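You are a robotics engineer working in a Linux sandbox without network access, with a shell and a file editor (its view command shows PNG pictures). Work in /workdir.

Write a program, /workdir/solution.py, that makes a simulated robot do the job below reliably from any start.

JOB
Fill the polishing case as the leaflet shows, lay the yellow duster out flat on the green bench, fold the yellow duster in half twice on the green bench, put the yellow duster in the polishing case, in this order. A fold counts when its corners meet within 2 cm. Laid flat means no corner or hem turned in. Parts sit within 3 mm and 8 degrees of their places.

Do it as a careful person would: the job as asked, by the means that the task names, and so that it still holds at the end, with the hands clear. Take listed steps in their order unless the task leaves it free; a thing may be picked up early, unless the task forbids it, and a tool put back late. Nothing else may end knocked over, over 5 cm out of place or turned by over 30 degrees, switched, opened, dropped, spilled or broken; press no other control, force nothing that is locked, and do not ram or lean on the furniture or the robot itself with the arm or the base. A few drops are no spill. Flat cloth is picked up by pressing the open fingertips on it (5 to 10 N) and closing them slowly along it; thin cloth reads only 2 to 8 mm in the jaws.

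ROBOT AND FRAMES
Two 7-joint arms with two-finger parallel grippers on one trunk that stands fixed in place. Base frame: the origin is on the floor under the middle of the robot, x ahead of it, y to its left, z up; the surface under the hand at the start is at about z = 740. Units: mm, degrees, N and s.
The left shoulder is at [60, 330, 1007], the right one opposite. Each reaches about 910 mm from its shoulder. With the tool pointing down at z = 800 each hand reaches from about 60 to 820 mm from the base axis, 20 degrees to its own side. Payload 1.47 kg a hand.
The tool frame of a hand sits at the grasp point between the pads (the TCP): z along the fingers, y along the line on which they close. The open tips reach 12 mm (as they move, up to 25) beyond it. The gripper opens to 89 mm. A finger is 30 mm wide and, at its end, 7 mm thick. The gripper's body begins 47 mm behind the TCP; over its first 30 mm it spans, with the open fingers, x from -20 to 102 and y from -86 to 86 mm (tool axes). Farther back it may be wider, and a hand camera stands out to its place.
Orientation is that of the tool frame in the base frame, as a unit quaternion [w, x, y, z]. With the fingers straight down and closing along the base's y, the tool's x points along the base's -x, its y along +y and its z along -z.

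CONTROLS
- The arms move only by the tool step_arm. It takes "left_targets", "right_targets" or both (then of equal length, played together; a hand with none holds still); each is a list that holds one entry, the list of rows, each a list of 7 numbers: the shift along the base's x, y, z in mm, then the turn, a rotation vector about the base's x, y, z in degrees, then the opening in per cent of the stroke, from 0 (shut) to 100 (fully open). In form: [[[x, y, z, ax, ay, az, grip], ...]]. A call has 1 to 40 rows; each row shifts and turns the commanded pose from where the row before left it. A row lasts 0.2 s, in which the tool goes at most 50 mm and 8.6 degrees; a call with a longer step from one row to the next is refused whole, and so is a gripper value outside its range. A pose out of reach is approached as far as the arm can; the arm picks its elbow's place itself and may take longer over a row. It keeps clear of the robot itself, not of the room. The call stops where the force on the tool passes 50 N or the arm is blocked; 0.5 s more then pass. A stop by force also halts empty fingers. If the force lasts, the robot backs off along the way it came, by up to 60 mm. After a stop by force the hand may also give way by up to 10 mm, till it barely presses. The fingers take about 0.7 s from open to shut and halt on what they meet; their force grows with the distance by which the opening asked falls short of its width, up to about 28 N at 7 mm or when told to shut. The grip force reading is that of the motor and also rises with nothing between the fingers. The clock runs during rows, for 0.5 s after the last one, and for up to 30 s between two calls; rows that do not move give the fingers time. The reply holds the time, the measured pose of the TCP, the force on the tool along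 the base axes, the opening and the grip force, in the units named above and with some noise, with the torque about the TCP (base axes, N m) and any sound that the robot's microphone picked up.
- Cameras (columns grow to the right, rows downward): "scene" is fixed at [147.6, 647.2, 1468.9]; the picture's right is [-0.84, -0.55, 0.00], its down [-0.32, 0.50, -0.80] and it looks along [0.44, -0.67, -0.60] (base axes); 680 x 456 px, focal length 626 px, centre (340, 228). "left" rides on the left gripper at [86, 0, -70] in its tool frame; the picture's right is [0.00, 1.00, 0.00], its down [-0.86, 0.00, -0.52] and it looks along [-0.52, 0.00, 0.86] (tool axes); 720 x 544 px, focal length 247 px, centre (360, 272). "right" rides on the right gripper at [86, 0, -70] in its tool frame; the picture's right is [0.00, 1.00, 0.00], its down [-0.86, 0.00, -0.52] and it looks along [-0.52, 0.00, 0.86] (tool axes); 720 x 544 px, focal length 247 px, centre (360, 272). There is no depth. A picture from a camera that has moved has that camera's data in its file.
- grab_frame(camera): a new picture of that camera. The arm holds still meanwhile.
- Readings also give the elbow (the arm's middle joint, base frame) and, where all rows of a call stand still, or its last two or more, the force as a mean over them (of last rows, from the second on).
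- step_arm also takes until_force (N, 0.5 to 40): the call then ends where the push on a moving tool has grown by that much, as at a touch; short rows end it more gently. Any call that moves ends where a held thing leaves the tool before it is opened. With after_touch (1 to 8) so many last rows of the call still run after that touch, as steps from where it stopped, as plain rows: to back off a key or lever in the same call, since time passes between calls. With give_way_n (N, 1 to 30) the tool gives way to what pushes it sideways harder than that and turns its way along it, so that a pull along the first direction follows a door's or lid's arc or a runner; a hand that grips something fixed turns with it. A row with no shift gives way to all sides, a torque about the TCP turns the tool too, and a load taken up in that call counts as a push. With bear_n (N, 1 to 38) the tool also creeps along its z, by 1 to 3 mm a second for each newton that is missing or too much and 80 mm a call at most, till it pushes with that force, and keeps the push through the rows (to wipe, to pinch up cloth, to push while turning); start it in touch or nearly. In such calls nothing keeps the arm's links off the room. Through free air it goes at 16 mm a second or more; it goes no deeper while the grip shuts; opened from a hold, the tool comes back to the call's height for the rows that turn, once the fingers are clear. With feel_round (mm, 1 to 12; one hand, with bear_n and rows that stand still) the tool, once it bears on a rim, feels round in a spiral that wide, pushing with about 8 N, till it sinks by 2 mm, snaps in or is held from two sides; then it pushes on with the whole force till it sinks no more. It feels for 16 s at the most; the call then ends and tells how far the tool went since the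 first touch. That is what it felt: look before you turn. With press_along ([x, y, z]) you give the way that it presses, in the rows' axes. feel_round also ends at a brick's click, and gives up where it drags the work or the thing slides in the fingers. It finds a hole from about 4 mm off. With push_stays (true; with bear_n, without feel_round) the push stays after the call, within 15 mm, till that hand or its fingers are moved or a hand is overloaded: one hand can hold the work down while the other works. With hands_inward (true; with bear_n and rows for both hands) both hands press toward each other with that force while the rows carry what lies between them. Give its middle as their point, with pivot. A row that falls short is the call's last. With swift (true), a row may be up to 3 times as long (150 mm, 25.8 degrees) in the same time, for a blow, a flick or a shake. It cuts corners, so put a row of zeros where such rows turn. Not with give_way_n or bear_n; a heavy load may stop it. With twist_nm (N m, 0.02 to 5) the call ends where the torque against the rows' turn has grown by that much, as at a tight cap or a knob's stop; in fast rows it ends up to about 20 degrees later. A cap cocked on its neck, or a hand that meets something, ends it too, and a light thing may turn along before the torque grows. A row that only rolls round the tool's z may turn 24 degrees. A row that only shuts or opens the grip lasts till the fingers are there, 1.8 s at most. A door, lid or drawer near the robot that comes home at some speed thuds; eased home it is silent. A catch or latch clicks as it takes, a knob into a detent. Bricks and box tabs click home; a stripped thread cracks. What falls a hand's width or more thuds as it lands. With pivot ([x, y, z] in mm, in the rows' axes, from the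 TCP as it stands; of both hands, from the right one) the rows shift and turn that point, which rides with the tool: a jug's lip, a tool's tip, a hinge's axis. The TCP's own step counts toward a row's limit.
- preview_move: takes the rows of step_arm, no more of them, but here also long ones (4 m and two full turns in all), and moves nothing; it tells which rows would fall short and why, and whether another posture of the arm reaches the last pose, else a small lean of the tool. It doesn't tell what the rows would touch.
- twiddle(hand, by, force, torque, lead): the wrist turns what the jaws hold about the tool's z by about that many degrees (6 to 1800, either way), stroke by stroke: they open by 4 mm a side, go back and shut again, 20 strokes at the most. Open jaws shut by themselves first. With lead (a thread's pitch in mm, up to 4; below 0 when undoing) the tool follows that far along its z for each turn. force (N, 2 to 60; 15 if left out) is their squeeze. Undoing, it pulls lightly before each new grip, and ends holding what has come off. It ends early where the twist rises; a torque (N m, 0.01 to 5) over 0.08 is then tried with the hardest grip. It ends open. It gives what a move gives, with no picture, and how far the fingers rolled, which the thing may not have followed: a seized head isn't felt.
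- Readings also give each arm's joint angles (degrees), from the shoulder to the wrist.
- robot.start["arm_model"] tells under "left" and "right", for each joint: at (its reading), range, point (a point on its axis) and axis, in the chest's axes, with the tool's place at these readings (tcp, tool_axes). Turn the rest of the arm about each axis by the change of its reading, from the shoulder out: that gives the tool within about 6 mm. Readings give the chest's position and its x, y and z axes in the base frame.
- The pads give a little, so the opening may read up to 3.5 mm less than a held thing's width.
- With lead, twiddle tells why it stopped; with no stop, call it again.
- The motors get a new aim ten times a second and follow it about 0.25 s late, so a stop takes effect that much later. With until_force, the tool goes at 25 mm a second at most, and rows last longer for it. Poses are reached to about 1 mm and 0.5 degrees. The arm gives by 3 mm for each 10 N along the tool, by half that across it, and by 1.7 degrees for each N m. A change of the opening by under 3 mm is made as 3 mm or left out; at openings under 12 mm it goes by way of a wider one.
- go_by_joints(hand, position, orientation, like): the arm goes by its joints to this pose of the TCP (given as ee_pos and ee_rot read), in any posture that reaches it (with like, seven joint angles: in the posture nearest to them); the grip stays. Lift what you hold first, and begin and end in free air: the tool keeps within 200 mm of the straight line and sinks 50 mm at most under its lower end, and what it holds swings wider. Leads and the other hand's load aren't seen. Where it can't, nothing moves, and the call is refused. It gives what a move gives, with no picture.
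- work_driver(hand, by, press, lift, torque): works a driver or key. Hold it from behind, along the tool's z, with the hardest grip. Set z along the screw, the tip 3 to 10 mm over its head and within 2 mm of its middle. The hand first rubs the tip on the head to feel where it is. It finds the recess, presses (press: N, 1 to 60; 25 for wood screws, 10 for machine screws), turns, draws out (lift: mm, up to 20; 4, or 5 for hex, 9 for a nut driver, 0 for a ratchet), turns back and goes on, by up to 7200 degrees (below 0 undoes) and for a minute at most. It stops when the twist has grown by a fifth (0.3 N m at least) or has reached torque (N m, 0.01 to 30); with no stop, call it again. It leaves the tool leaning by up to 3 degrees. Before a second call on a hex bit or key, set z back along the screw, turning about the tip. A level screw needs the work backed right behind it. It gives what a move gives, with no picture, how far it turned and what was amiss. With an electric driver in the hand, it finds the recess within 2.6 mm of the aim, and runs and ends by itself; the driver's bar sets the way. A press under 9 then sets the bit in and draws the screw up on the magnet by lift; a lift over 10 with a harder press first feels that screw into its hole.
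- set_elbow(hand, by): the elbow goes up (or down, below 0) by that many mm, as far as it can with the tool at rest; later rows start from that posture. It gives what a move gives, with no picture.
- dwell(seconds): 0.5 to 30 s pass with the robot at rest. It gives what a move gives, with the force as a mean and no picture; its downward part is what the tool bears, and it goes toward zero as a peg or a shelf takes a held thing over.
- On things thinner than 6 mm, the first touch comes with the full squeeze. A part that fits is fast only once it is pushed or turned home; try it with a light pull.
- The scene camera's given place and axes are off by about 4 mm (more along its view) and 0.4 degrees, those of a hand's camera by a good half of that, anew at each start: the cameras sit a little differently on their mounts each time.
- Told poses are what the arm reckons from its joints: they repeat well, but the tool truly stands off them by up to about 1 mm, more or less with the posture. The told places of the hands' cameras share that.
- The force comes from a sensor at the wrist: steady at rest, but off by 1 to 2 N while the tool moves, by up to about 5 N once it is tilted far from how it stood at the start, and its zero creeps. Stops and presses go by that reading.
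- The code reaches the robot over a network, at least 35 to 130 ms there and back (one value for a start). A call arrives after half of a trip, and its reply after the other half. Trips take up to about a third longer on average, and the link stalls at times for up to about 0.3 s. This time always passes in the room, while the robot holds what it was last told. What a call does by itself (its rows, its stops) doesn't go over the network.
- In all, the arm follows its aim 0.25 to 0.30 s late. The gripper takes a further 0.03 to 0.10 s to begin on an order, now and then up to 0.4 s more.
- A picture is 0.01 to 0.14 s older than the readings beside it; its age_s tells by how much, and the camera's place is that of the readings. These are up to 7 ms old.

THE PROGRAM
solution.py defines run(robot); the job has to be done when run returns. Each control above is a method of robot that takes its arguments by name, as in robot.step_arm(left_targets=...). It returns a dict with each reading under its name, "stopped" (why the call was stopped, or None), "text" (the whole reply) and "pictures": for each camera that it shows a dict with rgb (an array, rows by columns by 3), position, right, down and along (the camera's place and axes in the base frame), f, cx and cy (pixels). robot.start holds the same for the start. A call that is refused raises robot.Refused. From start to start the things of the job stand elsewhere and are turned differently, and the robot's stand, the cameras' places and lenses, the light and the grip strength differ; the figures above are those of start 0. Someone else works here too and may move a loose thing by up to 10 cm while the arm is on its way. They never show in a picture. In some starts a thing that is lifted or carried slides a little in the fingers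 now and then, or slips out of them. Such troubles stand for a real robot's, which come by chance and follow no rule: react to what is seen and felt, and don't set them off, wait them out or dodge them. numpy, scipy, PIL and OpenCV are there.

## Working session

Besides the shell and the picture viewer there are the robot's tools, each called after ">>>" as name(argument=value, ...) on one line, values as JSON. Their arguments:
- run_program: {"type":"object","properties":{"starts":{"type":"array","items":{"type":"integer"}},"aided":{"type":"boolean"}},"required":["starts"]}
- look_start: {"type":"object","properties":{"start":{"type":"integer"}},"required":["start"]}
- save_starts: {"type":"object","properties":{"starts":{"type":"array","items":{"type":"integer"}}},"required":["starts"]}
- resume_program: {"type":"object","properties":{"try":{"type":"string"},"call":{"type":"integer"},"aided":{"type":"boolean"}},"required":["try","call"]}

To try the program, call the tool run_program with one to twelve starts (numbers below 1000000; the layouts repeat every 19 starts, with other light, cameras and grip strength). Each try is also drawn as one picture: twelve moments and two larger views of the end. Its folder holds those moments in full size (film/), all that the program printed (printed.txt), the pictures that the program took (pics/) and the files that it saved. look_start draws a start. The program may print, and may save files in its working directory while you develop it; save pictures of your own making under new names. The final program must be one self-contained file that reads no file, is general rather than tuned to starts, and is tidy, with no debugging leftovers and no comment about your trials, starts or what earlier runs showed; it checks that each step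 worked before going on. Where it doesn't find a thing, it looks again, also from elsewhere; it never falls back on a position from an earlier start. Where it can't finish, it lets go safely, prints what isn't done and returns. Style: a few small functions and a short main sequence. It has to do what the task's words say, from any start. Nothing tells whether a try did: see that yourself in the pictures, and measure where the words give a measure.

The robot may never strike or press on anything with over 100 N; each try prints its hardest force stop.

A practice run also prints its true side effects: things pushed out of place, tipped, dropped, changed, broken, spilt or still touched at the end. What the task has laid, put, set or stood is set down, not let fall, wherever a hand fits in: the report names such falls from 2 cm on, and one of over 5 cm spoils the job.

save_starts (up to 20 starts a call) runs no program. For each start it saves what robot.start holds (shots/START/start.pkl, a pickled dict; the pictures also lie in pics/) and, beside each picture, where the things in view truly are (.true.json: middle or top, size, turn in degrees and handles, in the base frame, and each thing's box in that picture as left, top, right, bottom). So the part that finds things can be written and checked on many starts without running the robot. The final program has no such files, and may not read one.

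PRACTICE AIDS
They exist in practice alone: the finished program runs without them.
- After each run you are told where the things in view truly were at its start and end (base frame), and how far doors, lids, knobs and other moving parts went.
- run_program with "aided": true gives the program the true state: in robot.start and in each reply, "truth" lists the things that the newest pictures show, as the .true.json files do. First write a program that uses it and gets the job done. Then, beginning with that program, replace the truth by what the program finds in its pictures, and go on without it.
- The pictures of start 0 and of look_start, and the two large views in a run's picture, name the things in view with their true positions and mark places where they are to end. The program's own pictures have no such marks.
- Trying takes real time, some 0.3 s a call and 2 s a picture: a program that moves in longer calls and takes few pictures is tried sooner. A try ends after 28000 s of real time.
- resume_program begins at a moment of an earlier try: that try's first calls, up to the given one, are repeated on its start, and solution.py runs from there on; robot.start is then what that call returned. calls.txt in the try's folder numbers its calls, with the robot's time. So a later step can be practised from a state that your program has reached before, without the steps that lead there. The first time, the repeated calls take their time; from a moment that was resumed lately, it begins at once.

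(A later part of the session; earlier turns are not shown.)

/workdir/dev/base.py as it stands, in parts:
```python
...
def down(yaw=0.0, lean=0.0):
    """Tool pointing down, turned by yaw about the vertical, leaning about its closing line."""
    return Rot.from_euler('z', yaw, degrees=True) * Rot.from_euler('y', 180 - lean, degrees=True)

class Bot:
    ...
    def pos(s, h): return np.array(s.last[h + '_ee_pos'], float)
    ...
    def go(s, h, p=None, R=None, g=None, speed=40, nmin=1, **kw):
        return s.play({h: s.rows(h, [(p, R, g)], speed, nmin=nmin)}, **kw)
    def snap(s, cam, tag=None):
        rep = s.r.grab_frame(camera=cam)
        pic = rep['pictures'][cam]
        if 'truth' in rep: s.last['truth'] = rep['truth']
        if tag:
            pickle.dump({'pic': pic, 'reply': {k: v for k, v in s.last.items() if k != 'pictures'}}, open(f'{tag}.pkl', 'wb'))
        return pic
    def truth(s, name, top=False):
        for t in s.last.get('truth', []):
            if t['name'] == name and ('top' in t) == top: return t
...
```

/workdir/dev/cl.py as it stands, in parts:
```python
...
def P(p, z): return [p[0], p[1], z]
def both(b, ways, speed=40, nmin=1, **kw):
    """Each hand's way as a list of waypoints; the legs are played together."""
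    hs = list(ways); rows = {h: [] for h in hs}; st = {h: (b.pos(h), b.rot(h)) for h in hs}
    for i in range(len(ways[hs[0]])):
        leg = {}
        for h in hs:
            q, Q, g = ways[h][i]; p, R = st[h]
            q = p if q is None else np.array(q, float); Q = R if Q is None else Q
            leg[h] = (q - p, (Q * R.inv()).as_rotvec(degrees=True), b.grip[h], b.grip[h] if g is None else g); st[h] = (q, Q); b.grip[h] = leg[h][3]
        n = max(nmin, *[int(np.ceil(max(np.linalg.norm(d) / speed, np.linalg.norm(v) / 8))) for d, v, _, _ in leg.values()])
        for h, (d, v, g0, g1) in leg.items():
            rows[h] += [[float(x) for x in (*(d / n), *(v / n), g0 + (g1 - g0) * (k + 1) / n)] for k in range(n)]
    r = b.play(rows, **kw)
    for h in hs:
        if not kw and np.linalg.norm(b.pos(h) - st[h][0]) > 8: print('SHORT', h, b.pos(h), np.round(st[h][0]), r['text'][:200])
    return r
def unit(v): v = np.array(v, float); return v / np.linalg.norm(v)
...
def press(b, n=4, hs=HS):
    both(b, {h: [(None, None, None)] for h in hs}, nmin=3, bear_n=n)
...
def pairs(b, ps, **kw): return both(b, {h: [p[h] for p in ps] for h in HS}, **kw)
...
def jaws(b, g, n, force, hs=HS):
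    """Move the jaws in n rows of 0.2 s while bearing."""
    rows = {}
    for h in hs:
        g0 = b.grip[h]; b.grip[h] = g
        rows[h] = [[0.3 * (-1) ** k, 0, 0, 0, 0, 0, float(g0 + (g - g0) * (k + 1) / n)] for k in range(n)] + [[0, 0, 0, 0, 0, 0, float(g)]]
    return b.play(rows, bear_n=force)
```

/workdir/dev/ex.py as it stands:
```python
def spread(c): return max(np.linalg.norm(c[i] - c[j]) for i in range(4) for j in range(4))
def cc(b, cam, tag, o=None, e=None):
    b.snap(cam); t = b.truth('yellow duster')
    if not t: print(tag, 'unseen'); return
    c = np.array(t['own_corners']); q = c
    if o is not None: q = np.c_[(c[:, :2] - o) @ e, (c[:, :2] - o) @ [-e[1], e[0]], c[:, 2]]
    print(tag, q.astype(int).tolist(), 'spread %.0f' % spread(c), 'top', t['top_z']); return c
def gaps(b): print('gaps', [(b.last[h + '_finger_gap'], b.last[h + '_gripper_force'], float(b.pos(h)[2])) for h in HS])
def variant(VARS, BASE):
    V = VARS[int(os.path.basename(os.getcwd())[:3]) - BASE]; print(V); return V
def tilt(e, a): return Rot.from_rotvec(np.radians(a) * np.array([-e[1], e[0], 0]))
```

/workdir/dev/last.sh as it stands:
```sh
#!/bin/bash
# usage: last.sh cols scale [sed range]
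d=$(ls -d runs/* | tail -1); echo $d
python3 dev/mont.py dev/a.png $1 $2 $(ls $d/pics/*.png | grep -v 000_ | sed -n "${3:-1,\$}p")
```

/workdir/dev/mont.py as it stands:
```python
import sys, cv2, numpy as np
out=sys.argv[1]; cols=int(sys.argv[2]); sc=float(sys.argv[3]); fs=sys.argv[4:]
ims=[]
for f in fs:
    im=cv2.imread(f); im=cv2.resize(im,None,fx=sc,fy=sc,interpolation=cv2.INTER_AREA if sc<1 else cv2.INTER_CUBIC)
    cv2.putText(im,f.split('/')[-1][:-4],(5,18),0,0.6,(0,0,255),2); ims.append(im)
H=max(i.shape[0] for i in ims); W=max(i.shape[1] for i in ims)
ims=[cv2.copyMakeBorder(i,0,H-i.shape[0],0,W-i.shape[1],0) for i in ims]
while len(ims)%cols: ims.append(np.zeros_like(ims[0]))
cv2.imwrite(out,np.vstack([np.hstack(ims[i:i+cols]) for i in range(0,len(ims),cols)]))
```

>>> resume_program(try="runs/006_start9", call=20, aided=true)

```text
start 9: the program ran to its end; ended at 76 s after 14 calls; force stops 0; side effects: none; picture: runs/028_start9/film.png
truly, at the start (base frame, mm): white compound bar middle [448.0, -257.0, 783.0], turned -87.0 degrees; red compound bar middle [393.0, -157.0, 783.0], turned -35.0 degrees; blue compound bar middle [405.0, -292.0, 783.0], turned -54.0 degrees; hard buffing wheel middle [395.0, -387.0, 762.0], turned -78.0 degrees; yellow duster middle [701.0, 299.0, 753.0], its own corners [[593.0, 216.0, 741.0], [810.0, 234.0, 741.0], [796.0, 390.0, 741.0], [596.0, 377.0, 741.0]], 40% lying open; green bench top [745.0, -192.0, 740.0], turned -90.0 degrees; polishing case top [584.0, -217.0, 758.0], turned -90.0 degrees; polishing board middle [542.0, -265.0, 746.0], turned -90.0 degrees; polishing case middle [584.0, -265.0, 779.0], turned -90.0 degrees
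truly, at the end (base frame, mm): white compound bar middle [448.0, -257.0, 783.0], turned -87.0 degrees; red compound bar middle [393.0, -157.0, 783.0], turned -35.0 degrees; blue compound bar middle [405.0, -292.0, 783.0], turned -54.0 degrees; hard buffing wheel middle [395.0, -387.0, 762.0], turned -78.0 degrees; yellow duster middle [535.0, 41.0, 742.0], its own corners [[365.0, 87.0, 742.0], [374.0, 76.0, 741.0], [672.0, 131.0, 741.0], [664.0, 139.0, 741.0]], 53% lying open; green bench top [745.0, -192.0, 740.0], turned -90.0 degrees; polishing case top [584.0, -217.0, 758.0], turned -90.0 degrees; polishing board middle [542.0, -265.0, 746.0], turned -90.0 degrees; polishing case middle [584.0, -265.0, 779.0], turned -90.0 degrees; polishing leaflet middle [885.0, -139.0, 873.0], turned -107.0 degrees
flat [[384, -32, 741], [683, -30, 741], [687, 272, 741], [391, 266, 741]] spread 429 top 745.0
SHORT left [700.6   9.3 870. ] [737.  16. 920.] time_s: 68.4
left_ee_pos: [700.6, 9.3, 870.0]
left_ee_rot: [0.0, 0.996, 0.085, 0.003]
left_force: [-0.1, -0.3, -0.1]
left_wrist_torque: [0.04, -0.02, 0.01]
left_finger_gap: 49.2
left_gripper_force: 0.
SHORT right [362.4 -50.7 893. ] [343. -54. 920.] time_s: 68.4
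left_ee_pos: [700.6, 9.3, 870.0]
left_ee_rot: [0.0, 0.996, 0.085, 0.003]
left_force: [-0.1, -0.3, -0.1]
left_wrist_torque: [0.04, -0.02, 0.01]
left_finger_gap: 49.2
left_gripper_force: 0.
fold1 [[365, 87, 742], [374, 76, 741], [672, 131, 741], [664, 139, 741]] spread 310 top 758.0
```

```bash
cd /workdir; tail -2 runs/028_start9/calls.txt; sed -i "s/, r\['text'\]\[:200\])/)/" dev/cl.py; cat > dev/e15.py <<'E'
VARS = [dict(G=50,N=7,m=4,t=20,s=112,z=785,g=30), dict(G=40,N=7,m=4,t=25,s=125,z=785,g=15), dict(G=50,N=7,m=4,t=0,s=115,z=780,g=15)]
def run(robot):
    V = variant(VARS, 29)
    b = Bot(robot)
    b.snap('left'); c = np.array(b.truth('yellow duster')['own_corners'])
    hem = c[:, :2].mean(0); e = unit((c[2] + c[3] - c[0] - c[1])[:2]); n = np.array([-e[1], e[0]])
    ang = np.degrees(np.arctan2(n[1], n[0]))
    def pr(s, z, g=None, out=0, t=0):
        return {'left': (P(hem - n * (20 - out) + e * s, z), tilt(e, t) * down(ang + 180, 2), g), 'right': (P(hem - n * (126 + out) + e * s, z), tilt(e, t) * down(ang, 6), g)}
    s0 = -156 - V['m'] + V['G'] / 2; t = V['t']; s = V['s']; z = V['z']
    pairs(b, [pr(s0, 850, V['G'] / .888, 30), pr(s0, 800), pr(s0, 767, t=-2)])
    press(b, V['N']); jaws(b, 0, 5, V['N']); gaps(b)
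    cc(b, 'left', 'pinched', hem, e)
    pairs(b, [pr(-90, 805), pr(-10, 865), pr(50, 840, t=t / 2), pr(s - 20, z, t=t)], speed=12)
    cc(b, 'left', 'laid', hem, e); pairs(b, [pr(s - 20, z, V['g'], t=t)]); cc(b, 'left', 'open', hem, e)
    pairs(b, [pr(s + 35, z, t=t)], speed=8); cc(b, 'left', 'brushed', hem, e)
    pairs(b, [pr(s + 35, z + 40, t=t), pr(70, 900, None, 20)]); cc(b, 'left', 'end', hem, e); b.snap('right')
E
cat dev/base.py dev/cl.py dev/ex.py dev/e15.py > solution.py
```

```text
33 75.7 s step_arm
34 75.8 s grab_frame
```

>>> resume_program(try="runs/028_start9", call=34, aided=true)

```text
start 9: the program ran to its end; ended at 97 s after 14 calls; force stops 0; side effects: lk duster is still touched; picture: runs/029_start9/film.png
truly, at the start (base frame, mm): white compound bar middle [448.0, -257.0, 783.0], turned -87.0 degrees; red compound bar middle [393.0, -157.0, 783.0], turned -35.0 degrees; blue compound bar middle [405.0, -292.0, 783.0], turned -54.0 degrees; hard buffing wheel middle [395.0, -387.0, 762.0], turned -78.0 degrees; yellow duster middle [701.0, 299.0, 753.0], its own corners [[593.0, 216.0, 741.0], [810.0, 234.0, 741.0], [796.0, 390.0, 741.0], [596.0, 377.0, 741.0]], 40% lying open; green bench top [745.0, -192.0, 740.0], turned -90.0 degrees; polishing case top [584.0, -217.0, 758.0], turned -90.0 degrees; polishing board middle [542.0, -265.0, 746.0], turned -90.0 degrees; polishing case middle [584.0, -265.0, 779.0], turned -90.0 degrees
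truly, at the end (base frame, mm): white compound bar middle [448.0, -257.0, 783.0], turned -87.0 degrees; red compound bar middle [393.0, -157.0, 783.0], turned -35.0 degrees; blue compound bar middle [405.0, -292.0, 783.0], turned -54.0 degrees; yellow duster middle [580.0, 45.0, 747.0], its own corners [[635.0, 134.0, 759.0], [511.0, 35.0, 765.0], [657.0, 121.0, 741.0], [645.0, 129.0, 741.0]], 29% lying open; polishing case top [584.0, -217.0, 758.0], turned -90.0 degrees; polishing board middle [542.0, -265.0, 746.0], turned -90.0 degrees; polishing leaflet middle [885.0, -139.0, 873.0], turned -107.0 degrees; polishing case middle [584.0, -265.0, 779.0], turned -90.0 degrees
{'G': 50, 'N': 7, 'm': 4, 't': 20, 's': 112, 'z': 785, 'g': 30}
gaps [(2.4, 10.9, 766.0), (2.4, 8.6, 767.6)]
pinched [[-133, 4, 741], [-137, -13, 740], [135, -10, 741], [123, -1, 741]] spread 273 top 760.0
SHORT right [624.   -3.  789.2] [632.   0. 785.]
laid [[81, 9, 758], [-18, -71, 765], [138, -11, 741], [127, -1, 741]] spread 169 top 780.0
SHORT right [623.6  -2.7 787.9] [632.   0. 785.]
open [[75, 4, 756], [-19, -70, 765], [138, -11, 741], [127, -1, 741]] spread 170 top 774.0
SHORT left [619.  106.8 785.3] [667. 114. 785.]
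SHORT right [623.6  -2.8 788.2] [686.  10. 785.]
brushed [[102, 6, 760], [-20, -70, 765], [138, -11, 741], [127, -1, 741]] spread 171 top 775.0
SHORT left [643.7 111.  804.5] [588. 121. 900.]
SHORT right [623.9  -4.1 788.2] [613. -23. 900.]
end [[117, 5, 760], [-20, -70, 765], [138, -11, 741], [127, -1, 741]] spread 171 top 773.0
```

```bash
cd /workdir; bash dev/last.sh 3 0.7 '2,10'
```

```text
runs/029_start9
```

View /workdir/dev/a.png

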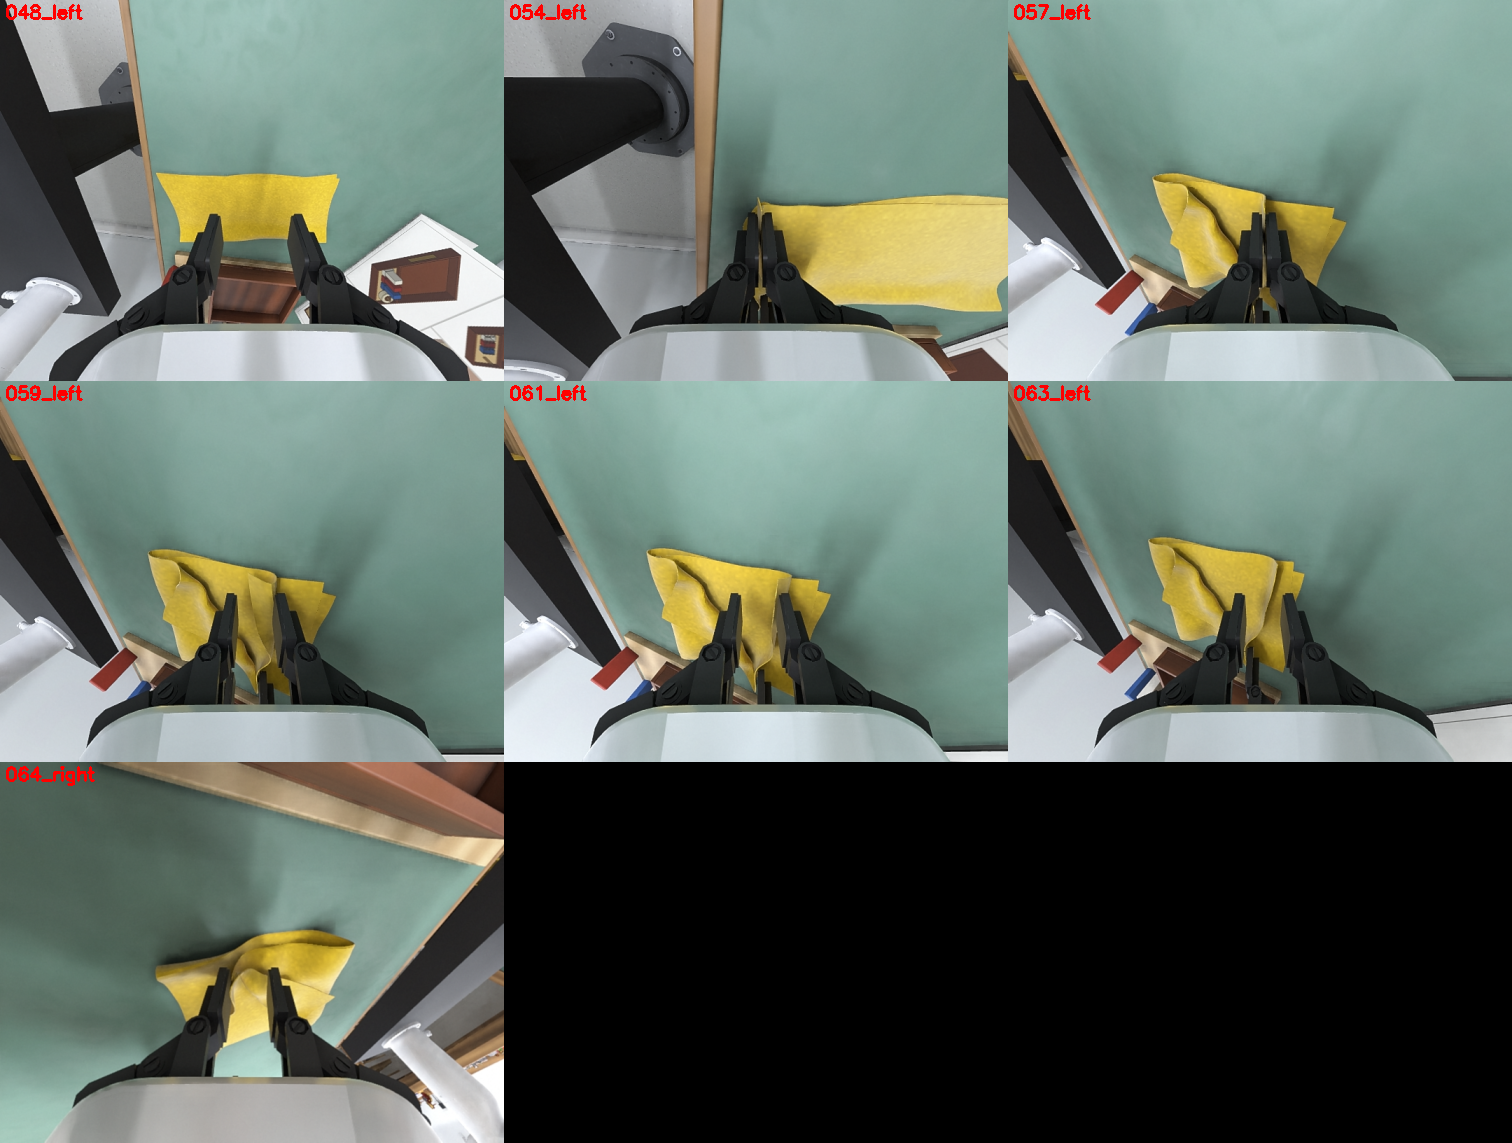

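```bash
cd /workdir; cat > dev/e16.py <<'E'
def run(robot):
    b = Bot(robot); h = 'left'
    b.go(h, [375, 220, 800], down(270), 0)
    for x in (375, 352, 344, 336, 328):
        b.go(h, [x, 220, 775]); b.go(h, [x, 220, 745], speed=3, until_force=2); print(x, b.pos(h), b.last[h + '_force']); b.go(h, [x, 220, 775])
    b.go(h, [310, 220, 775]); b.go(h, [310, 220, 750]); b.go(h, [360, 220, 750], speed=3, until_force=2); print(b.pos(h), b.last[h + '_force'])
    b.go(h, [310, 220, 750]); b.go(h, [310, 220, 800]); b.snap(h)
    b.go(h, [310, 220, 950], g=100); b.snap(h); b.snap('scene')
    print(robot.start['arm_model']['right'])
E
cat dev/base.py dev/cl.py dev/ex.py dev/e16.py > solution.py
```

```text
(no output)
```

>>> resume_program(try="runs/028_start9", call=34, aided=true)

```text
start 9: the program ran to its end; ended at 105 s after 25 calls; force stops 0; side effects: none; picture: runs/030_start9/film.png
truly, at the start (base frame, mm): white compound bar middle [448.0, -257.0, 783.0], turned -87.0 degrees; red compound bar middle [393.0, -157.0, 783.0], turned -35.0 degrees; blue compound bar middle [405.0, -292.0, 783.0], turned -54.0 degrees; hard buffing wheel middle [395.0, -387.0, 762.0], turned -78.0 degrees; yellow duster middle [701.0, 299.0, 753.0], its own corners [[593.0, 216.0, 741.0], [810.0, 234.0, 741.0], [796.0, 390.0, 741.0], [596.0, 377.0, 741.0]], 40% lying open; green bench top [745.0, -192.0, 740.0], turned -90.0 degrees; polishing case top [584.0, -217.0, 758.0], turned -90.0 degrees; polishing board middle [542.0, -265.0, 746.0], turned -90.0 degrees; polishing case middle [584.0, -265.0, 779.0], turned -90.0 degrees
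truly, at the end (base frame, mm): white compound bar middle [448.0, -257.0, 783.0], turned -87.0 degrees; red compound bar middle [393.0, -157.0, 783.0], turned -35.0 degrees; blue compound bar middle [405.0, -292.0, 783.0], turned -54.0 degrees; hard buffing wheel middle [395.0, -387.0, 762.0], turned -78.0 degrees; yellow duster middle [535.0, 41.0, 742.0], its own corners [[365.0, 87.0, 742.0], [374.0, 76.0, 741.0], [672.0, 131.0, 741.0], [664.0, 139.0, 741.0]], 53% lying open; green bench top [745.0, -192.0, 740.0], turned -90.0 degrees; polishing case top [584.0, -217.0, 758.0], turned -90.0 degrees; polishing board middle [542.0, -265.0, 746.0], turned -90.0 degrees; polishing case middle [584.0, -265.0, 779.0], turned -90.0 degrees; polishing leaflet middle [885.0, -139.0, 873.0], turned -107.0 degrees
STOP stopped in row 6 (left hand): the force on the tool changed by as much as was asked; the commanded pose now lies on the row's line, as far along as the tool got
375 [375.4 220.1 763.7] [-0.1, -0.2, 0.4]
STOP stopped in row 6 (left hand): the force on the tool changed by as much as was asked; the commanded pose now lies on the row's line, as far along as the tool got
352 [352.4 220.  763.8] [0.0, -0.2, -0.1]
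STOP stopped in row 6 (left hand): the force on the tool changed by as much as was asked; the commanded pose now lies on the row's line, as far along as the tool got
344 [343.8 219.6 763.7] [-0.2, 0.0, 0.2]
STOP stopped in row 9 (left hand): the force on the tool changed by as much as was asked; the commanded pose now lies on the row's line, as far along as the tool got
336 [336.4 220.  756.2] [-0.3, -0.4, 0.3]
328 [327.3 219.9 744.1] [-0.3, -0.2, 0.2]
STOP stopped in row 9 (left hand): the force on the tool changed by as much as was asked; the commanded pose now lies on the row's line, as far along as the tool got
[331.1 219.9 749.6] [-0.4, -0.1, 0.0]
{'at': [78.82, -34.48, -43.95, 117.05, -23.15, 89.35, -139.39], 'range': [[-175.0, 175.0], [-116.0, 118.0], [-175.0, 175.0], [-3.0, 181.0], [-175.0, 175.0], [-95.0, 178.0], [-175.0, 175.0]], 'point': [[60.0, -330.0, 0.0], [60.0, -330.0, 0.0], [27.8, -492.7, 241.5], [69.6, -469.2, 262.9], [350.0, -268.7, 330.1], [350.0, -268.7, 330.1], [407.6, -219.3, 233.1]], 'axis': [[0.0, 0.0, 1.0], [-0.981, 0.1939, 0.0], [-0.1098, -0.5554, 0.8243], [-0.5954, 0.7008, 0.3929], [0.7587, 0.6513, -0.0119], [-0.6514, 0.7588, -0.0003], [-0.0001, -0.0005, -1.0]], 'slides': [False, False, False, False, False, False, False], 'tcp': [407.6, -219.3, 83.3], 'tool_axes': [[-1.0, -0.0007, 0.0001], [-0.0007, 1.0, -0.0005], [-0.0001, -0.0005, -1.0]]}
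```

```bash
cd /workdir; bash dev/last.sh 3 0.7
```

```text
runs/030_start9
```

View /workdir/dev/a.png

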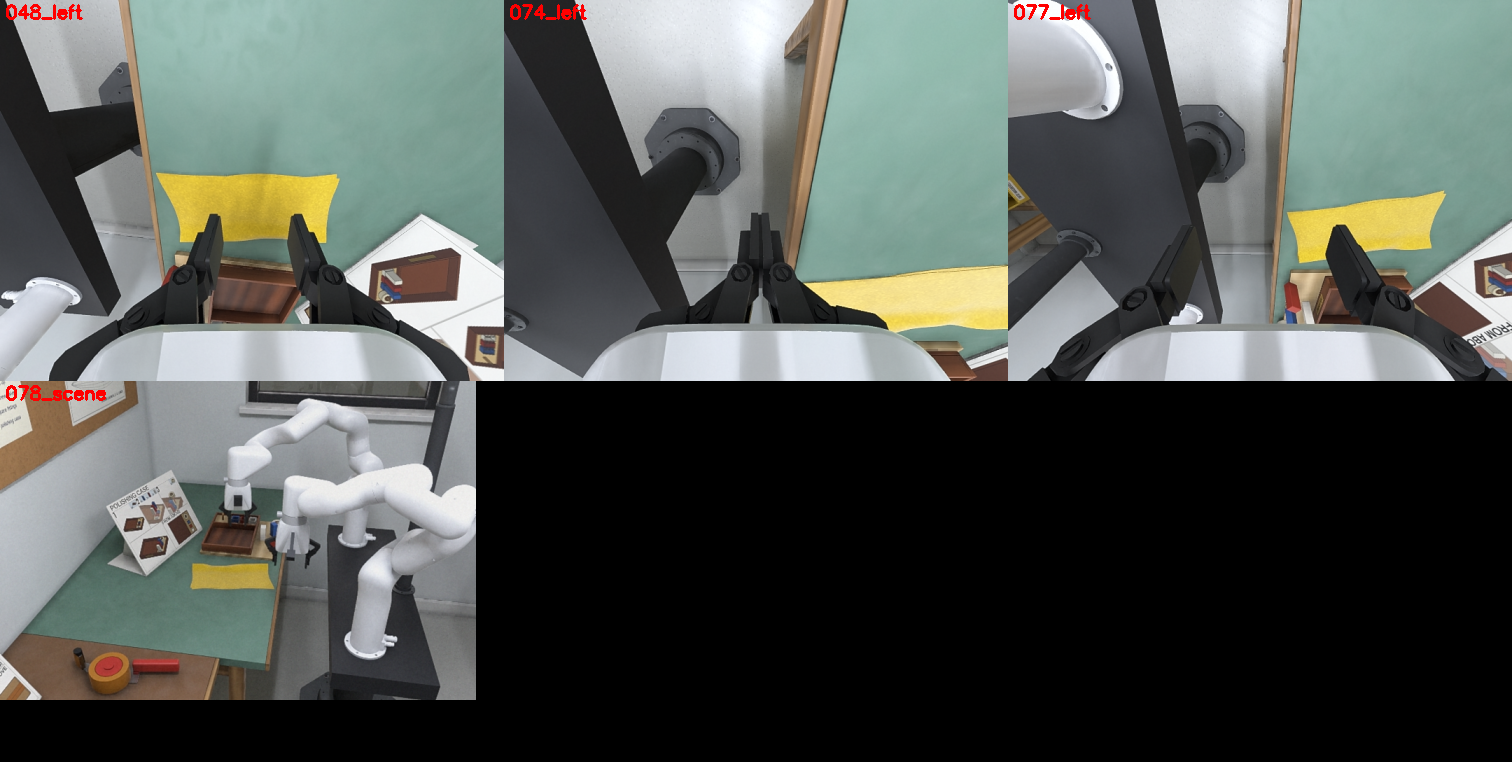

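```bash
cd /workdir; cat > dev/e17.py <<'E'
def edge_pinch(b, h, edge, e, R0, G, N, drop, m=4, keep=1.0, n=8):
    """edge: point on the hem; e: inward. drop: mm that the outer finger stands lower. keep=1: inner finger stays."""
    def pose(g):
        t = np.degrees(np.arctan(drop / (g + 7))); t = min(t, 9)
        s = -m + G / 2 + keep * (G - g) / 2 - 25 * np.sin(np.radians(t))
        return edge + e * s, tilt(e, -t) * R0
    p, R = pose(G)
    both(b, {h: [(P(p, 800), R, G / .888), (P(p, 767), None, None)]}); press(b, N, [h])
    z = b.pos(h)[2]; way = []
    for g in np.linspace(G, 0, n + 1)[1:]:
        p, R = pose(g); way.append((P(p, z), R, g / .888))
    both(b, {h: way + [way[-1]]}, bear_n=N)
    return pose
def run(robot):
    VV = variant([[dict(G=50, N=7, drop=4.5), dict(G=50, N=7, drop=3.5), dict(G=50, N=10, drop=4), dict(G=50, N=5, drop=5.5)]], 31)
    b = Bot(robot); h = 'left'
    b.go('right', [500, -200, 950])
    b.snap('left'); c = np.array(b.truth('yellow duster')['own_corners'])
    hem = c[:, :2].mean(0); e0 = unit((c[2] + c[3] - c[0] - c[1])[:2]); n = np.array([-e0[1], e0[0]])
    ang = np.degrees(np.arctan2(n[1], n[0]))
    for V in VV:
      for e, idx in ((e0, [0, 1]), (-e0, [3, 2])):
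        c = np.array(b.truth('yellow duster')['own_corners'])[idx, :2]
        edge = e * (c @ e).min() + n * ((c @ n).max() - 27)
        pose = edge_pinch(b, h, edge, e, down(ang + 180), **V)
        z = b.pos(h)[2]; b.go(h, b.pos(h) + [0, 0, 30], speed=10); b.snap(h)
        q = np.array(b.truth('yellow duster')['own_corners'])[idx]
        f = lambda q: np.c_[(q[:, :2] - edge) @ e, (q[:, :2] - edge) @ n, q[:, 2:]].astype(int).tolist()
        print(V, idx, 'before', f(c), 'lifted', f(q), 'gap', b.last[h + '_finger_gap'], 'z', z)
        p, R = pose(0); both(b, {h: [(P(p - e * 8, z + 8), None, None), (None, None, 85), (P(p - e * 8, 850), None, None)]}, speed=10); b.snap(h)
E
cat dev/base.py dev/cl.py dev/ex.py dev/e17.py > solution.py
```

```text
(no output)
```

>>> resume_program(try="runs/028_start9", call=34, aided=true)

```text
start 9: the program ran to its end; ended at 171 s after 58 calls; force stops 0; side effects: none; picture: runs/031_start9/film.png
truly, at the start (base frame, mm): white compound bar middle [448.0, -257.0, 783.0], turned -87.0 degrees; red compound bar middle [393.0, -157.0, 783.0], turned -35.0 degrees; blue compound bar middle [405.0, -292.0, 783.0], turned -54.0 degrees; hard buffing wheel middle [395.0, -387.0, 762.0], turned -78.0 degrees; yellow duster middle [701.0, 299.0, 753.0], its own corners [[593.0, 216.0, 741.0], [810.0, 234.0, 741.0], [796.0, 390.0, 741.0], [596.0, 377.0, 741.0]], 40% lying open; green bench top [745.0, -192.0, 740.0], turned -90.0 degrees; polishing case top [584.0, -217.0, 758.0], turned -90.0 degrees; polishing board middle [542.0, -265.0, 746.0], turned -90.0 degrees; polishing case middle [584.0, -265.0, 779.0], turned -90.0 degrees
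truly, at the end (base frame, mm): white compound bar middle [448.0, -257.0, 783.0], turned -87.0 degrees; red compound bar middle [393.0, -157.0, 783.0], turned -35.0 degrees; blue compound bar middle [405.0, -292.0, 783.0], turned -54.0 degrees; hard buffing wheel middle [395.0, -387.0, 762.0], turned -78.0 degrees; yellow duster middle [535.0, 42.0, 745.0], its own corners [[420.0, 112.0, 741.0], [429.0, 99.0, 741.0], [665.0, 120.0, 741.0], [659.0, 131.0, 751.0]], 47% lying open; green bench top [745.0, -192.0, 740.0], turned -90.0 degrees; polishing case top [584.0, -217.0, 758.0], turned -90.0 degrees; polishing board middle [542.0, -265.0, 746.0], turned -90.0 degrees; polishing case middle [584.0, -265.0, 779.0], turned -90.0 degrees; polishing leaflet middle [885.0, -139.0, 873.0], turned -107.0 degrees
[{'G': 50, 'N': 7, 'drop': 4.5}, {'G': 50, 'N': 7, 'drop': 3.5}, {'G': 50, 'N': 10, 'drop': 4}, {'G': 50, 'N': 5, 'drop': 5.5}]
{'G': 50, 'N': 7, 'drop': 4.5} [0, 1] before [[0, 26], [6, 14]] lifted [[45, 26, 772], [24, 14, 741]] gap 2.0 z 766.0
{'G': 50, 'N': 7, 'drop': 4.5} [3, 2] before [[11, 27], [0, 15]] lifted [[30, 24, 741], [26, 13, 741]] gap 0.0 z 764.5
{'G': 50, 'N': 7, 'drop': 3.5} [0, 1] before [[0, 26], [6, 15]] lifted [[44, 27, 772], [29, 17, 741]] gap 2.0 z 764.8
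{'G': 50, 'N': 7, 'drop': 3.5} [3, 2] before [[7, 26], [0, 13]] lifted [[46, 23, 768], [47, 11, 765]] gap 4.4 z 764.9
{'G': 50, 'N': 10, 'drop': 4} [0, 1] before [[0, 26], [14, 17]] lifted [[45, 31, 769], [44, 24, 741]] gap 2.0 z 764.9
{'G': 50, 'N': 10, 'drop': 4} [3, 2] before [[6, 26], [0, 12]] lifted [[43, 16, 784], [48, 15, 760]] gap 4.4 z 764.8
{'G': 50, 'N': 5, 'drop': 5.5} [0, 1] before [[0, 27], [19, 11]] lifted [[29, 37, 778], [37, 22, 741]] gap 2.4 z 766.0
{'G': 50, 'N': 5, 'drop': 5.5} [3, 2] before [[4, 27], [0, 14]] lifted [[32, 23, 777], [47, 16, 767]] gap 4.0 z 764.8
```

```bash
cd /workdir; bash dev/last.sh 4 0.55 '3,14'
```

```text
runs/031_start9
```

View /workdir/dev/a.png

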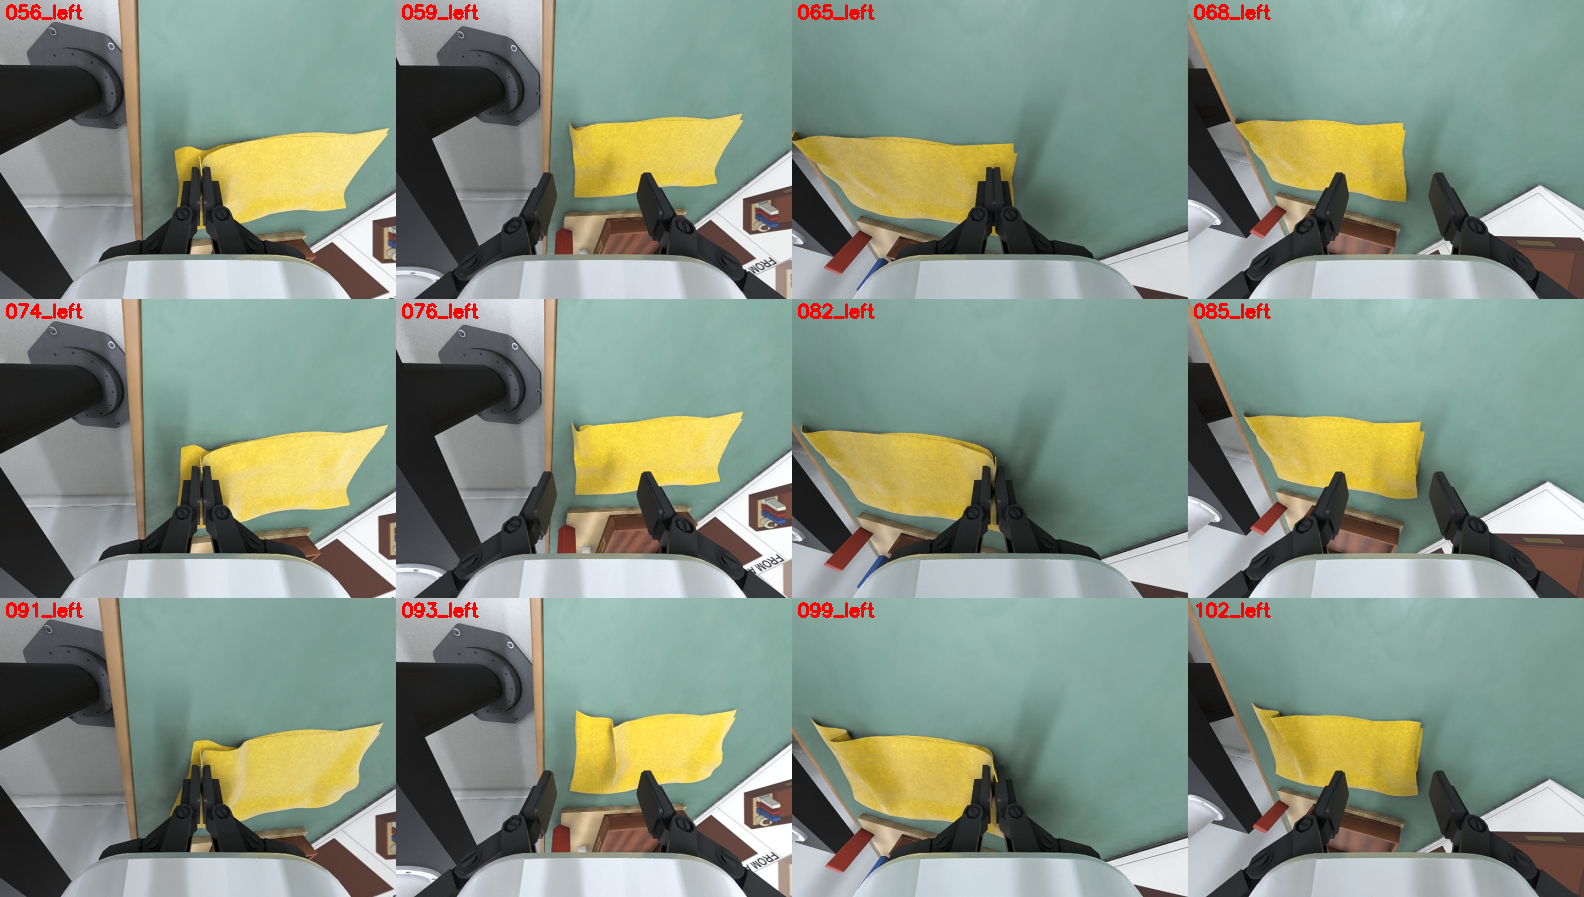

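```bash
cd /workdir; cat > dev/e18.py <<'E'
VARS = [dict(G=48,N=7,t=35,s=100,z=785,g=70), dict(G=42,N=7,t=35,s=104,z=785,g=70), dict(G=48,N=7,t=45,s=112,z=795,g=40)]
def run(robot):
    V = variant(VARS, 32); G = V['G']
    b = Bot(robot)
    b.snap('left'); c = np.array(b.truth('yellow duster')['own_corners'])
    hem = c[:, :2].mean(0); e0 = unit((c[2] + c[3] - c[0] - c[1])[:2]); n = np.array([-e0[1], e0[0]]); e = -e0
    ang = np.degrees(np.arctan2(n[1], n[0]))
    def pr(s, z, g=None, out=0, t=0, tr=None):
        tr = t if tr is None else tr
        return {'left': (P(hem - n * (22 - out) + e * (s + 25 * np.sin(np.radians(t))), z - 25 * (1 - np.cos(np.radians(t)))), tilt(e, t) * down(ang + 180, 0), g),
                'right': (P(hem - n * (124 + out) + e * (s + 25 * np.sin(np.radians(tr))), z - 25 * (1 - np.cos(np.radians(tr)))), tilt(e, tr) * down(ang, 9), g)}
    s0 = -154 - 4; t = V['t']; s = V['s']; z = V['z']
    pairs(b, [pr(s0 + G / 2, 850, G / .888, 30), pr(s0 + G / 2, 800), pr(s0 + G / 2, 767, t=-2.3, tr=0)])
    press(b, V['N']); z0 = b.pos('left')[2]
    way = [pr(s0 + G - g / 2, z0, g / .888, t=-min(6, np.degrees(2.3 / (g + 7))), tr=0) for g in np.linspace(G, 0, 8)[1:]]
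    pairs(b, way + [way[-1]], bear_n=V['N']); gaps(b)
    cc(b, 'left', 'pinched', hem, e)
    pairs(b, [pr(-80, 805), pr(-10, 865), pr(50, 840, t=t / 2), pr(s, z, t=t)], speed=12)
    cc(b, 'left', 'laid', hem, e); pairs(b, [pr(s, z, V['g'], t=t)]); cc(b, 'left', 'open', hem, e)
    pairs(b, [pr(s + 40, z + 40, t=t)], speed=8)
    pairs(b, [pr(70, 900, None, 20)]); cc(b, 'left', 'end', hem, e); b.snap('right')
E
cat dev/base.py dev/cl.py dev/ex.py dev/e18.py > solution.py
```

```text
(no output)
```

>>> resume_program(try="runs/028_start9", call=34, aided=true)

```text
start 9: the program ran to its end; ended at 96 s after 13 calls; force stops 0; side effects: none; picture: runs/032_start9/film.png
truly, at the start (base frame, mm): white compound bar middle [448.0, -257.0, 783.0], turned -87.0 degrees; red compound bar middle [393.0, -157.0, 783.0], turned -35.0 degrees; blue compound bar middle [405.0, -292.0, 783.0], turned -54.0 degrees; hard buffing wheel middle [395.0, -387.0, 762.0], turned -78.0 degrees; yellow duster middle [701.0, 299.0, 753.0], its own corners [[593.0, 216.0, 741.0], [810.0, 234.0, 741.0], [796.0, 390.0, 741.0], [596.0, 377.0, 741.0]], 40% lying open; green bench top [745.0, -192.0, 740.0], turned -90.0 degrees; polishing case top [584.0, -217.0, 758.0], turned -90.0 degrees; polishing board middle [542.0, -265.0, 746.0], turned -90.0 degrees; polishing case middle [584.0, -265.0, 779.0], turned -90.0 degrees
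truly, at the end (base frame, mm): white compound bar middle [448.0, -257.0, 783.0], turned -87.0 degrees; red compound bar middle [393.0, -157.0, 783.0], turned -35.0 degrees; blue compound bar middle [405.0, -292.0, 783.0], turned -54.0 degrees; hard buffing wheel middle [395.0, -387.0, 762.0], turned -78.0 degrees; yellow duster middle [443.0, 20.0, 744.0], its own corners [[354.0, 94.0, 742.0], [363.0, 82.0, 741.0], [388.0, 80.0, 760.0], [375.0, 85.0, 749.0]], 28% lying open; green bench top [745.0, -192.0, 740.0], turned -90.0 degrees; polishing case top [584.0, -217.0, 758.0], turned -90.0 degrees; polishing board middle [542.0, -265.0, 746.0], turned -90.0 degrees; polishing case middle [584.0, -265.0, 779.0], turned -90.0 degrees; polishing leaflet middle [885.0, -139.0, 873.0], turned -107.0 degrees
{'G': 48, 'N': 7, 't': 35, 's': 100, 'z': 785, 'g': 70}
gaps [(5.6, 16.6, 764.8), (7.6, 6.7, 768.6)]
pinched [[147, -4, 742], [140, 7, 741], [-113, 5, 741], [-114, 0, 743]] spread 261 top 763.0
laid [[166, -7, 742], [159, 5, 741], [102, 3, 755], [104, -2, 758]] spread 65 top 771.0
open [[163, -13, 742], [158, 0, 741], [110, 7, 765], [120, 2, 769]] spread 62 top 769.0
end [[164, -15, 742], [157, -1, 741], [133, 4, 760], [145, -2, 749]] spread 41 top 761.0
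```

```bash
cd /workdir; bash dev/last.sh 3 0.7 '3,8'
```

```text
runs/032_start9
```

View /workdir/dev/a.png

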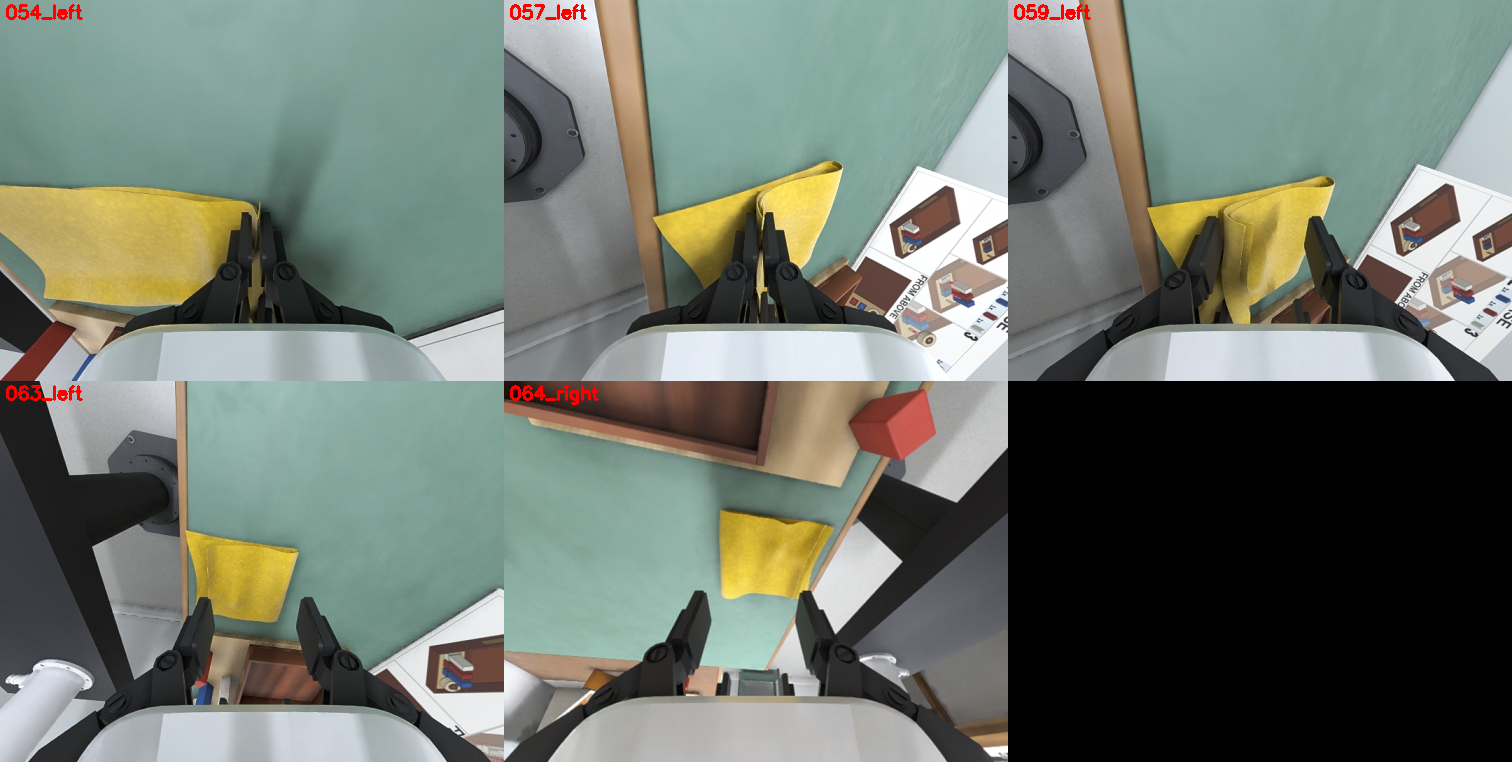

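```bash
cd /workdir; python3 - <<'E'
s=open('dev/e18.py').read()
s=s.replace("VARS = [dict(G=48,N=7,t=35,s=100,z=785,g=70), dict(G=42,N=7,t=35,s=104,z=785,g=70), dict(G=48,N=7,t=45,s=112,z=795,g=40)]","VARS = [dict(G=40,N=7,t=35,s=112,z=790,g=45), dict(G=48,N=7,t=0,s=104,z=780,g=80), dict(G=48,N=7,t=45,s=108,z=795,g=45)]").replace("VARS, 32","VARS, 33")
s=s.replace("[pr(-80, 805), pr(-10, 865), pr(50, 840, t=t / 2)","[pr(-100, 815), pr(-55, 860), pr(0, 875), pr(55, 850, t=t / 2)")
s=s.replace("cc(b, 'left', 'end', hem, e); b.snap('right')","cc(b, 'left', 'end', hem, e); b.snap('right'); b.last = robot.dwell(seconds=8); cc(b, 'left', 'later', hem, e)")
s=s.replace("    cc(b, 'left', 'pinched', hem, e)\n","")
open('dev/e18.py','w').write(s)
E
cat dev/base.py dev/cl.py dev/ex.py dev/e18.py > solution.py
```

```text
(no output)
```

>>> resume_program(try="runs/028_start9", call=34, aided=true)

```text
start 9: the program ran to its end; ended at 105 s after 14 calls; force stops 0; side effects: none; picture: runs/033_start9/film.png
truly, at the start (base frame, mm): white compound bar middle [448.0, -257.0, 783.0], turned -87.0 degrees; red compound bar middle [393.0, -157.0, 783.0], turned -35.0 degrees; blue compound bar middle [405.0, -292.0, 783.0], turned -54.0 degrees; hard buffing wheel middle [395.0, -387.0, 762.0], turned -78.0 degrees; yellow duster middle [701.0, 299.0, 753.0], its own corners [[593.0, 216.0, 741.0], [810.0, 234.0, 741.0], [796.0, 390.0, 741.0], [596.0, 377.0, 741.0]], 40% lying open; green bench top [745.0, -192.0, 740.0], turned -90.0 degrees; polishing case top [584.0, -217.0, 758.0], turned -90.0 degrees; polishing board middle [542.0, -265.0, 746.0], turned -90.0 degrees; polishing case middle [584.0, -265.0, 779.0], turned -90.0 degrees
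truly, at the end (base frame, mm): white compound bar middle [448.0, -257.0, 783.0], turned -87.0 degrees; red compound bar middle [393.0, -157.0, 783.0], turned -35.0 degrees; blue compound bar middle [405.0, -292.0, 783.0], turned -54.0 degrees; hard buffing wheel middle [395.0, -387.0, 762.0], turned -78.0 degrees; yellow duster middle [457.0, 26.0, 745.0], its own corners [[379.0, 107.0, 741.0], [380.0, 86.0, 741.0], [393.0, 84.0, 748.0], [375.0, 75.0, 741.0]], 30% lying open; green bench top [745.0, -192.0, 740.0], turned -90.0 degrees; polishing case top [584.0, -217.0, 758.0], turned -90.0 degrees; polishing board middle [542.0, -265.0, 746.0], turned -90.0 degrees; polishing case middle [584.0, -265.0, 779.0], turned -90.0 degrees; polishing leaflet middle [885.0, -139.0, 873.0], turned -107.0 degrees
{'G': 40, 'N': 7, 't': 35, 's': 112, 'z': 790, 'g': 45}
gaps [(5.6, 3.7, 765.0), (5.2, 3.3, 768.1)]
laid [[137, -23, 745], [140, -1, 741], [52, 24, 747], [122, 5, 767]] spread 97 top 772.0
open [[137, -23, 741], [140, -2, 741], [125, 2, 754], [137, 7, 767]] spread 40 top 769.0
end [[137, -23, 741], [140, -2, 741], [128, 1, 748], [147, 7, 741]] spread 32 top 774.0
later [[137, -23, 741], [140, -2, 741], [128, 1, 748], [147, 7, 741]] spread 32 top 774.0
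```

>>> resume_program(try="runs/028_start9", call=34, aided=true)

```text
start 9: the program ran to its end; ended at 103 s after 14 calls; force stops 0; side effects: none; picture: runs/034_start9/film.png
truly, at the start (base frame, mm): white compound bar middle [448.0, -257.0, 783.0], turned -87.0 degrees; red compound bar middle [393.0, -157.0, 783.0], turned -35.0 degrees; blue compound bar middle [405.0, -292.0, 783.0], turned -54.0 degrees; hard buffing wheel middle [395.0, -387.0, 762.0], turned -78.0 degrees; yellow duster middle [701.0, 299.0, 753.0], its own corners [[593.0, 216.0, 741.0], [810.0, 234.0, 741.0], [796.0, 390.0, 741.0], [596.0, 377.0, 741.0]], 40% lying open; green bench top [745.0, -192.0, 740.0], turned -90.0 degrees; polishing case top [584.0, -217.0, 758.0], turned -90.0 degrees; polishing board middle [542.0, -265.0, 746.0], turned -90.0 degrees; polishing case middle [584.0, -265.0, 779.0], turned -90.0 degrees
truly, at the end (base frame, mm): white compound bar middle [448.0, -257.0, 783.0], turned -87.0 degrees; red compound bar middle [393.0, -157.0, 783.0], turned -35.0 degrees; blue compound bar middle [405.0, -292.0, 783.0], turned -54.0 degrees; hard buffing wheel middle [395.0, -387.0, 762.0], turned -78.0 degrees; yellow duster middle [454.0, 31.0, 747.0], its own corners [[367.0, 101.0, 742.0], [376.0, 89.0, 741.0], [440.0, 101.0, 754.0], [435.0, 104.0, 753.0]], 26% lying open; green bench top [745.0, -192.0, 740.0], turned -90.0 degrees; polishing case top [584.0, -217.0, 758.0], turned -90.0 degrees; polishing board middle [542.0, -265.0, 746.0], turned -90.0 degrees; polishing case middle [584.0, -265.0, 779.0], turned -90.0 degrees; polishing leaflet middle [885.0, -139.0, 873.0], turned -107.0 degrees
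{'G': 48, 'N': 7, 't': 0, 's': 104, 'z': 780, 'g': 80}
gaps [(5.2, 18.6, 764.8), (3.6, 28.0, 768.0)]
laid [[156, -10, 742], [149, 2, 741], [102, 9, 753], [101, 0, 757]] spread 59 top 773.0
open [[150, -19, 742], [143, -6, 741], [72, -4, 756], [75, -7, 755]] spread 81 top 768.0
end [[150, -19, 742], [143, -6, 741], [78, -6, 754], [83, -10, 753]] spread 74 top 767.0
later [[150, -19, 742], [143, -6, 741], [78, -6, 754], [83, -10, 753]] spread 74 top 767.0
```

>>> resume_program(try="runs/028_start9", call=34, aided=true)

```text
start 9: the program ran to its end; ended at 104 s after 14 calls; force stops 0; side effects: lk red on the floor; picture: runs/035_start9/film.png
truly, at the start (base frame, mm): white compound bar middle [448.0, -257.0, 783.0], turned -87.0 degrees; red compound bar middle [393.0, -157.0, 783.0], turned -35.0 degrees; blue compound bar middle [405.0, -292.0, 783.0], turned -54.0 degrees; hard buffing wheel middle [395.0, -387.0, 762.0], turned -78.0 degrees; yellow duster middle [701.0, 299.0, 753.0], its own corners [[593.0, 216.0, 741.0], [810.0, 234.0, 741.0], [796.0, 390.0, 741.0], [596.0, 377.0, 741.0]], 40% lying open; green bench top [745.0, -192.0, 740.0], turned -90.0 degrees; polishing case top [584.0, -217.0, 758.0], turned -90.0 degrees; polishing board middle [542.0, -265.0, 746.0], turned -90.0 degrees; polishing case middle [584.0, -265.0, 779.0], turned -90.0 degrees
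truly, at the end (base frame, mm): white compound bar middle [448.0, -257.0, 783.0], turned -87.0 degrees; red compound bar middle [224.0, -155.0, 15.0], turned -6.0 degrees; blue compound bar middle [405.0, -292.0, 783.0], turned -54.0 degrees; hard buffing wheel middle [395.0, -387.0, 762.0], turned -78.0 degrees; yellow duster middle [454.0, 27.0, 745.0], its own corners [[367.0, 85.0, 742.0], [377.0, 75.0, 741.0], [384.0, 76.0, 766.0], [367.0, 84.0, 747.0]], 27% lying open; green bench top [745.0, -192.0, 740.0], turned -90.0 degrees; polishing case top [584.0, -217.0, 758.0], turned -90.0 degrees; polishing board middle [542.0, -265.0, 746.0], turned -90.0 degrees; polishing case middle [584.0, -265.0, 779.0], turned -90.0 degrees; polishing leaflet middle [885.0, -139.0, 873.0], turned -107.0 degrees
{'G': 48, 'N': 7, 't': 45, 's': 108, 'z': 795, 'g': 45}
gaps [(4.4, 27.4, 764.7), (3.2, 10.8, 768.0)]
laid [[153, -2, 742], [145, 8, 741], [109, 4, 765], [112, -1, 769]] spread 51 top 781.0
open [[153, -1, 742], [145, 8, 741], [103, 7, 763], [104, 0, 768]] spread 56 top 776.0
end [[153, -3, 742], [145, 7, 741], [138, 7, 766], [153, -2, 747]] spread 31 top 766.0
later [[153, -3, 742], [145, 7, 741], [138, 7, 766], [153, -2, 747]] spread 31 top 766.0
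```

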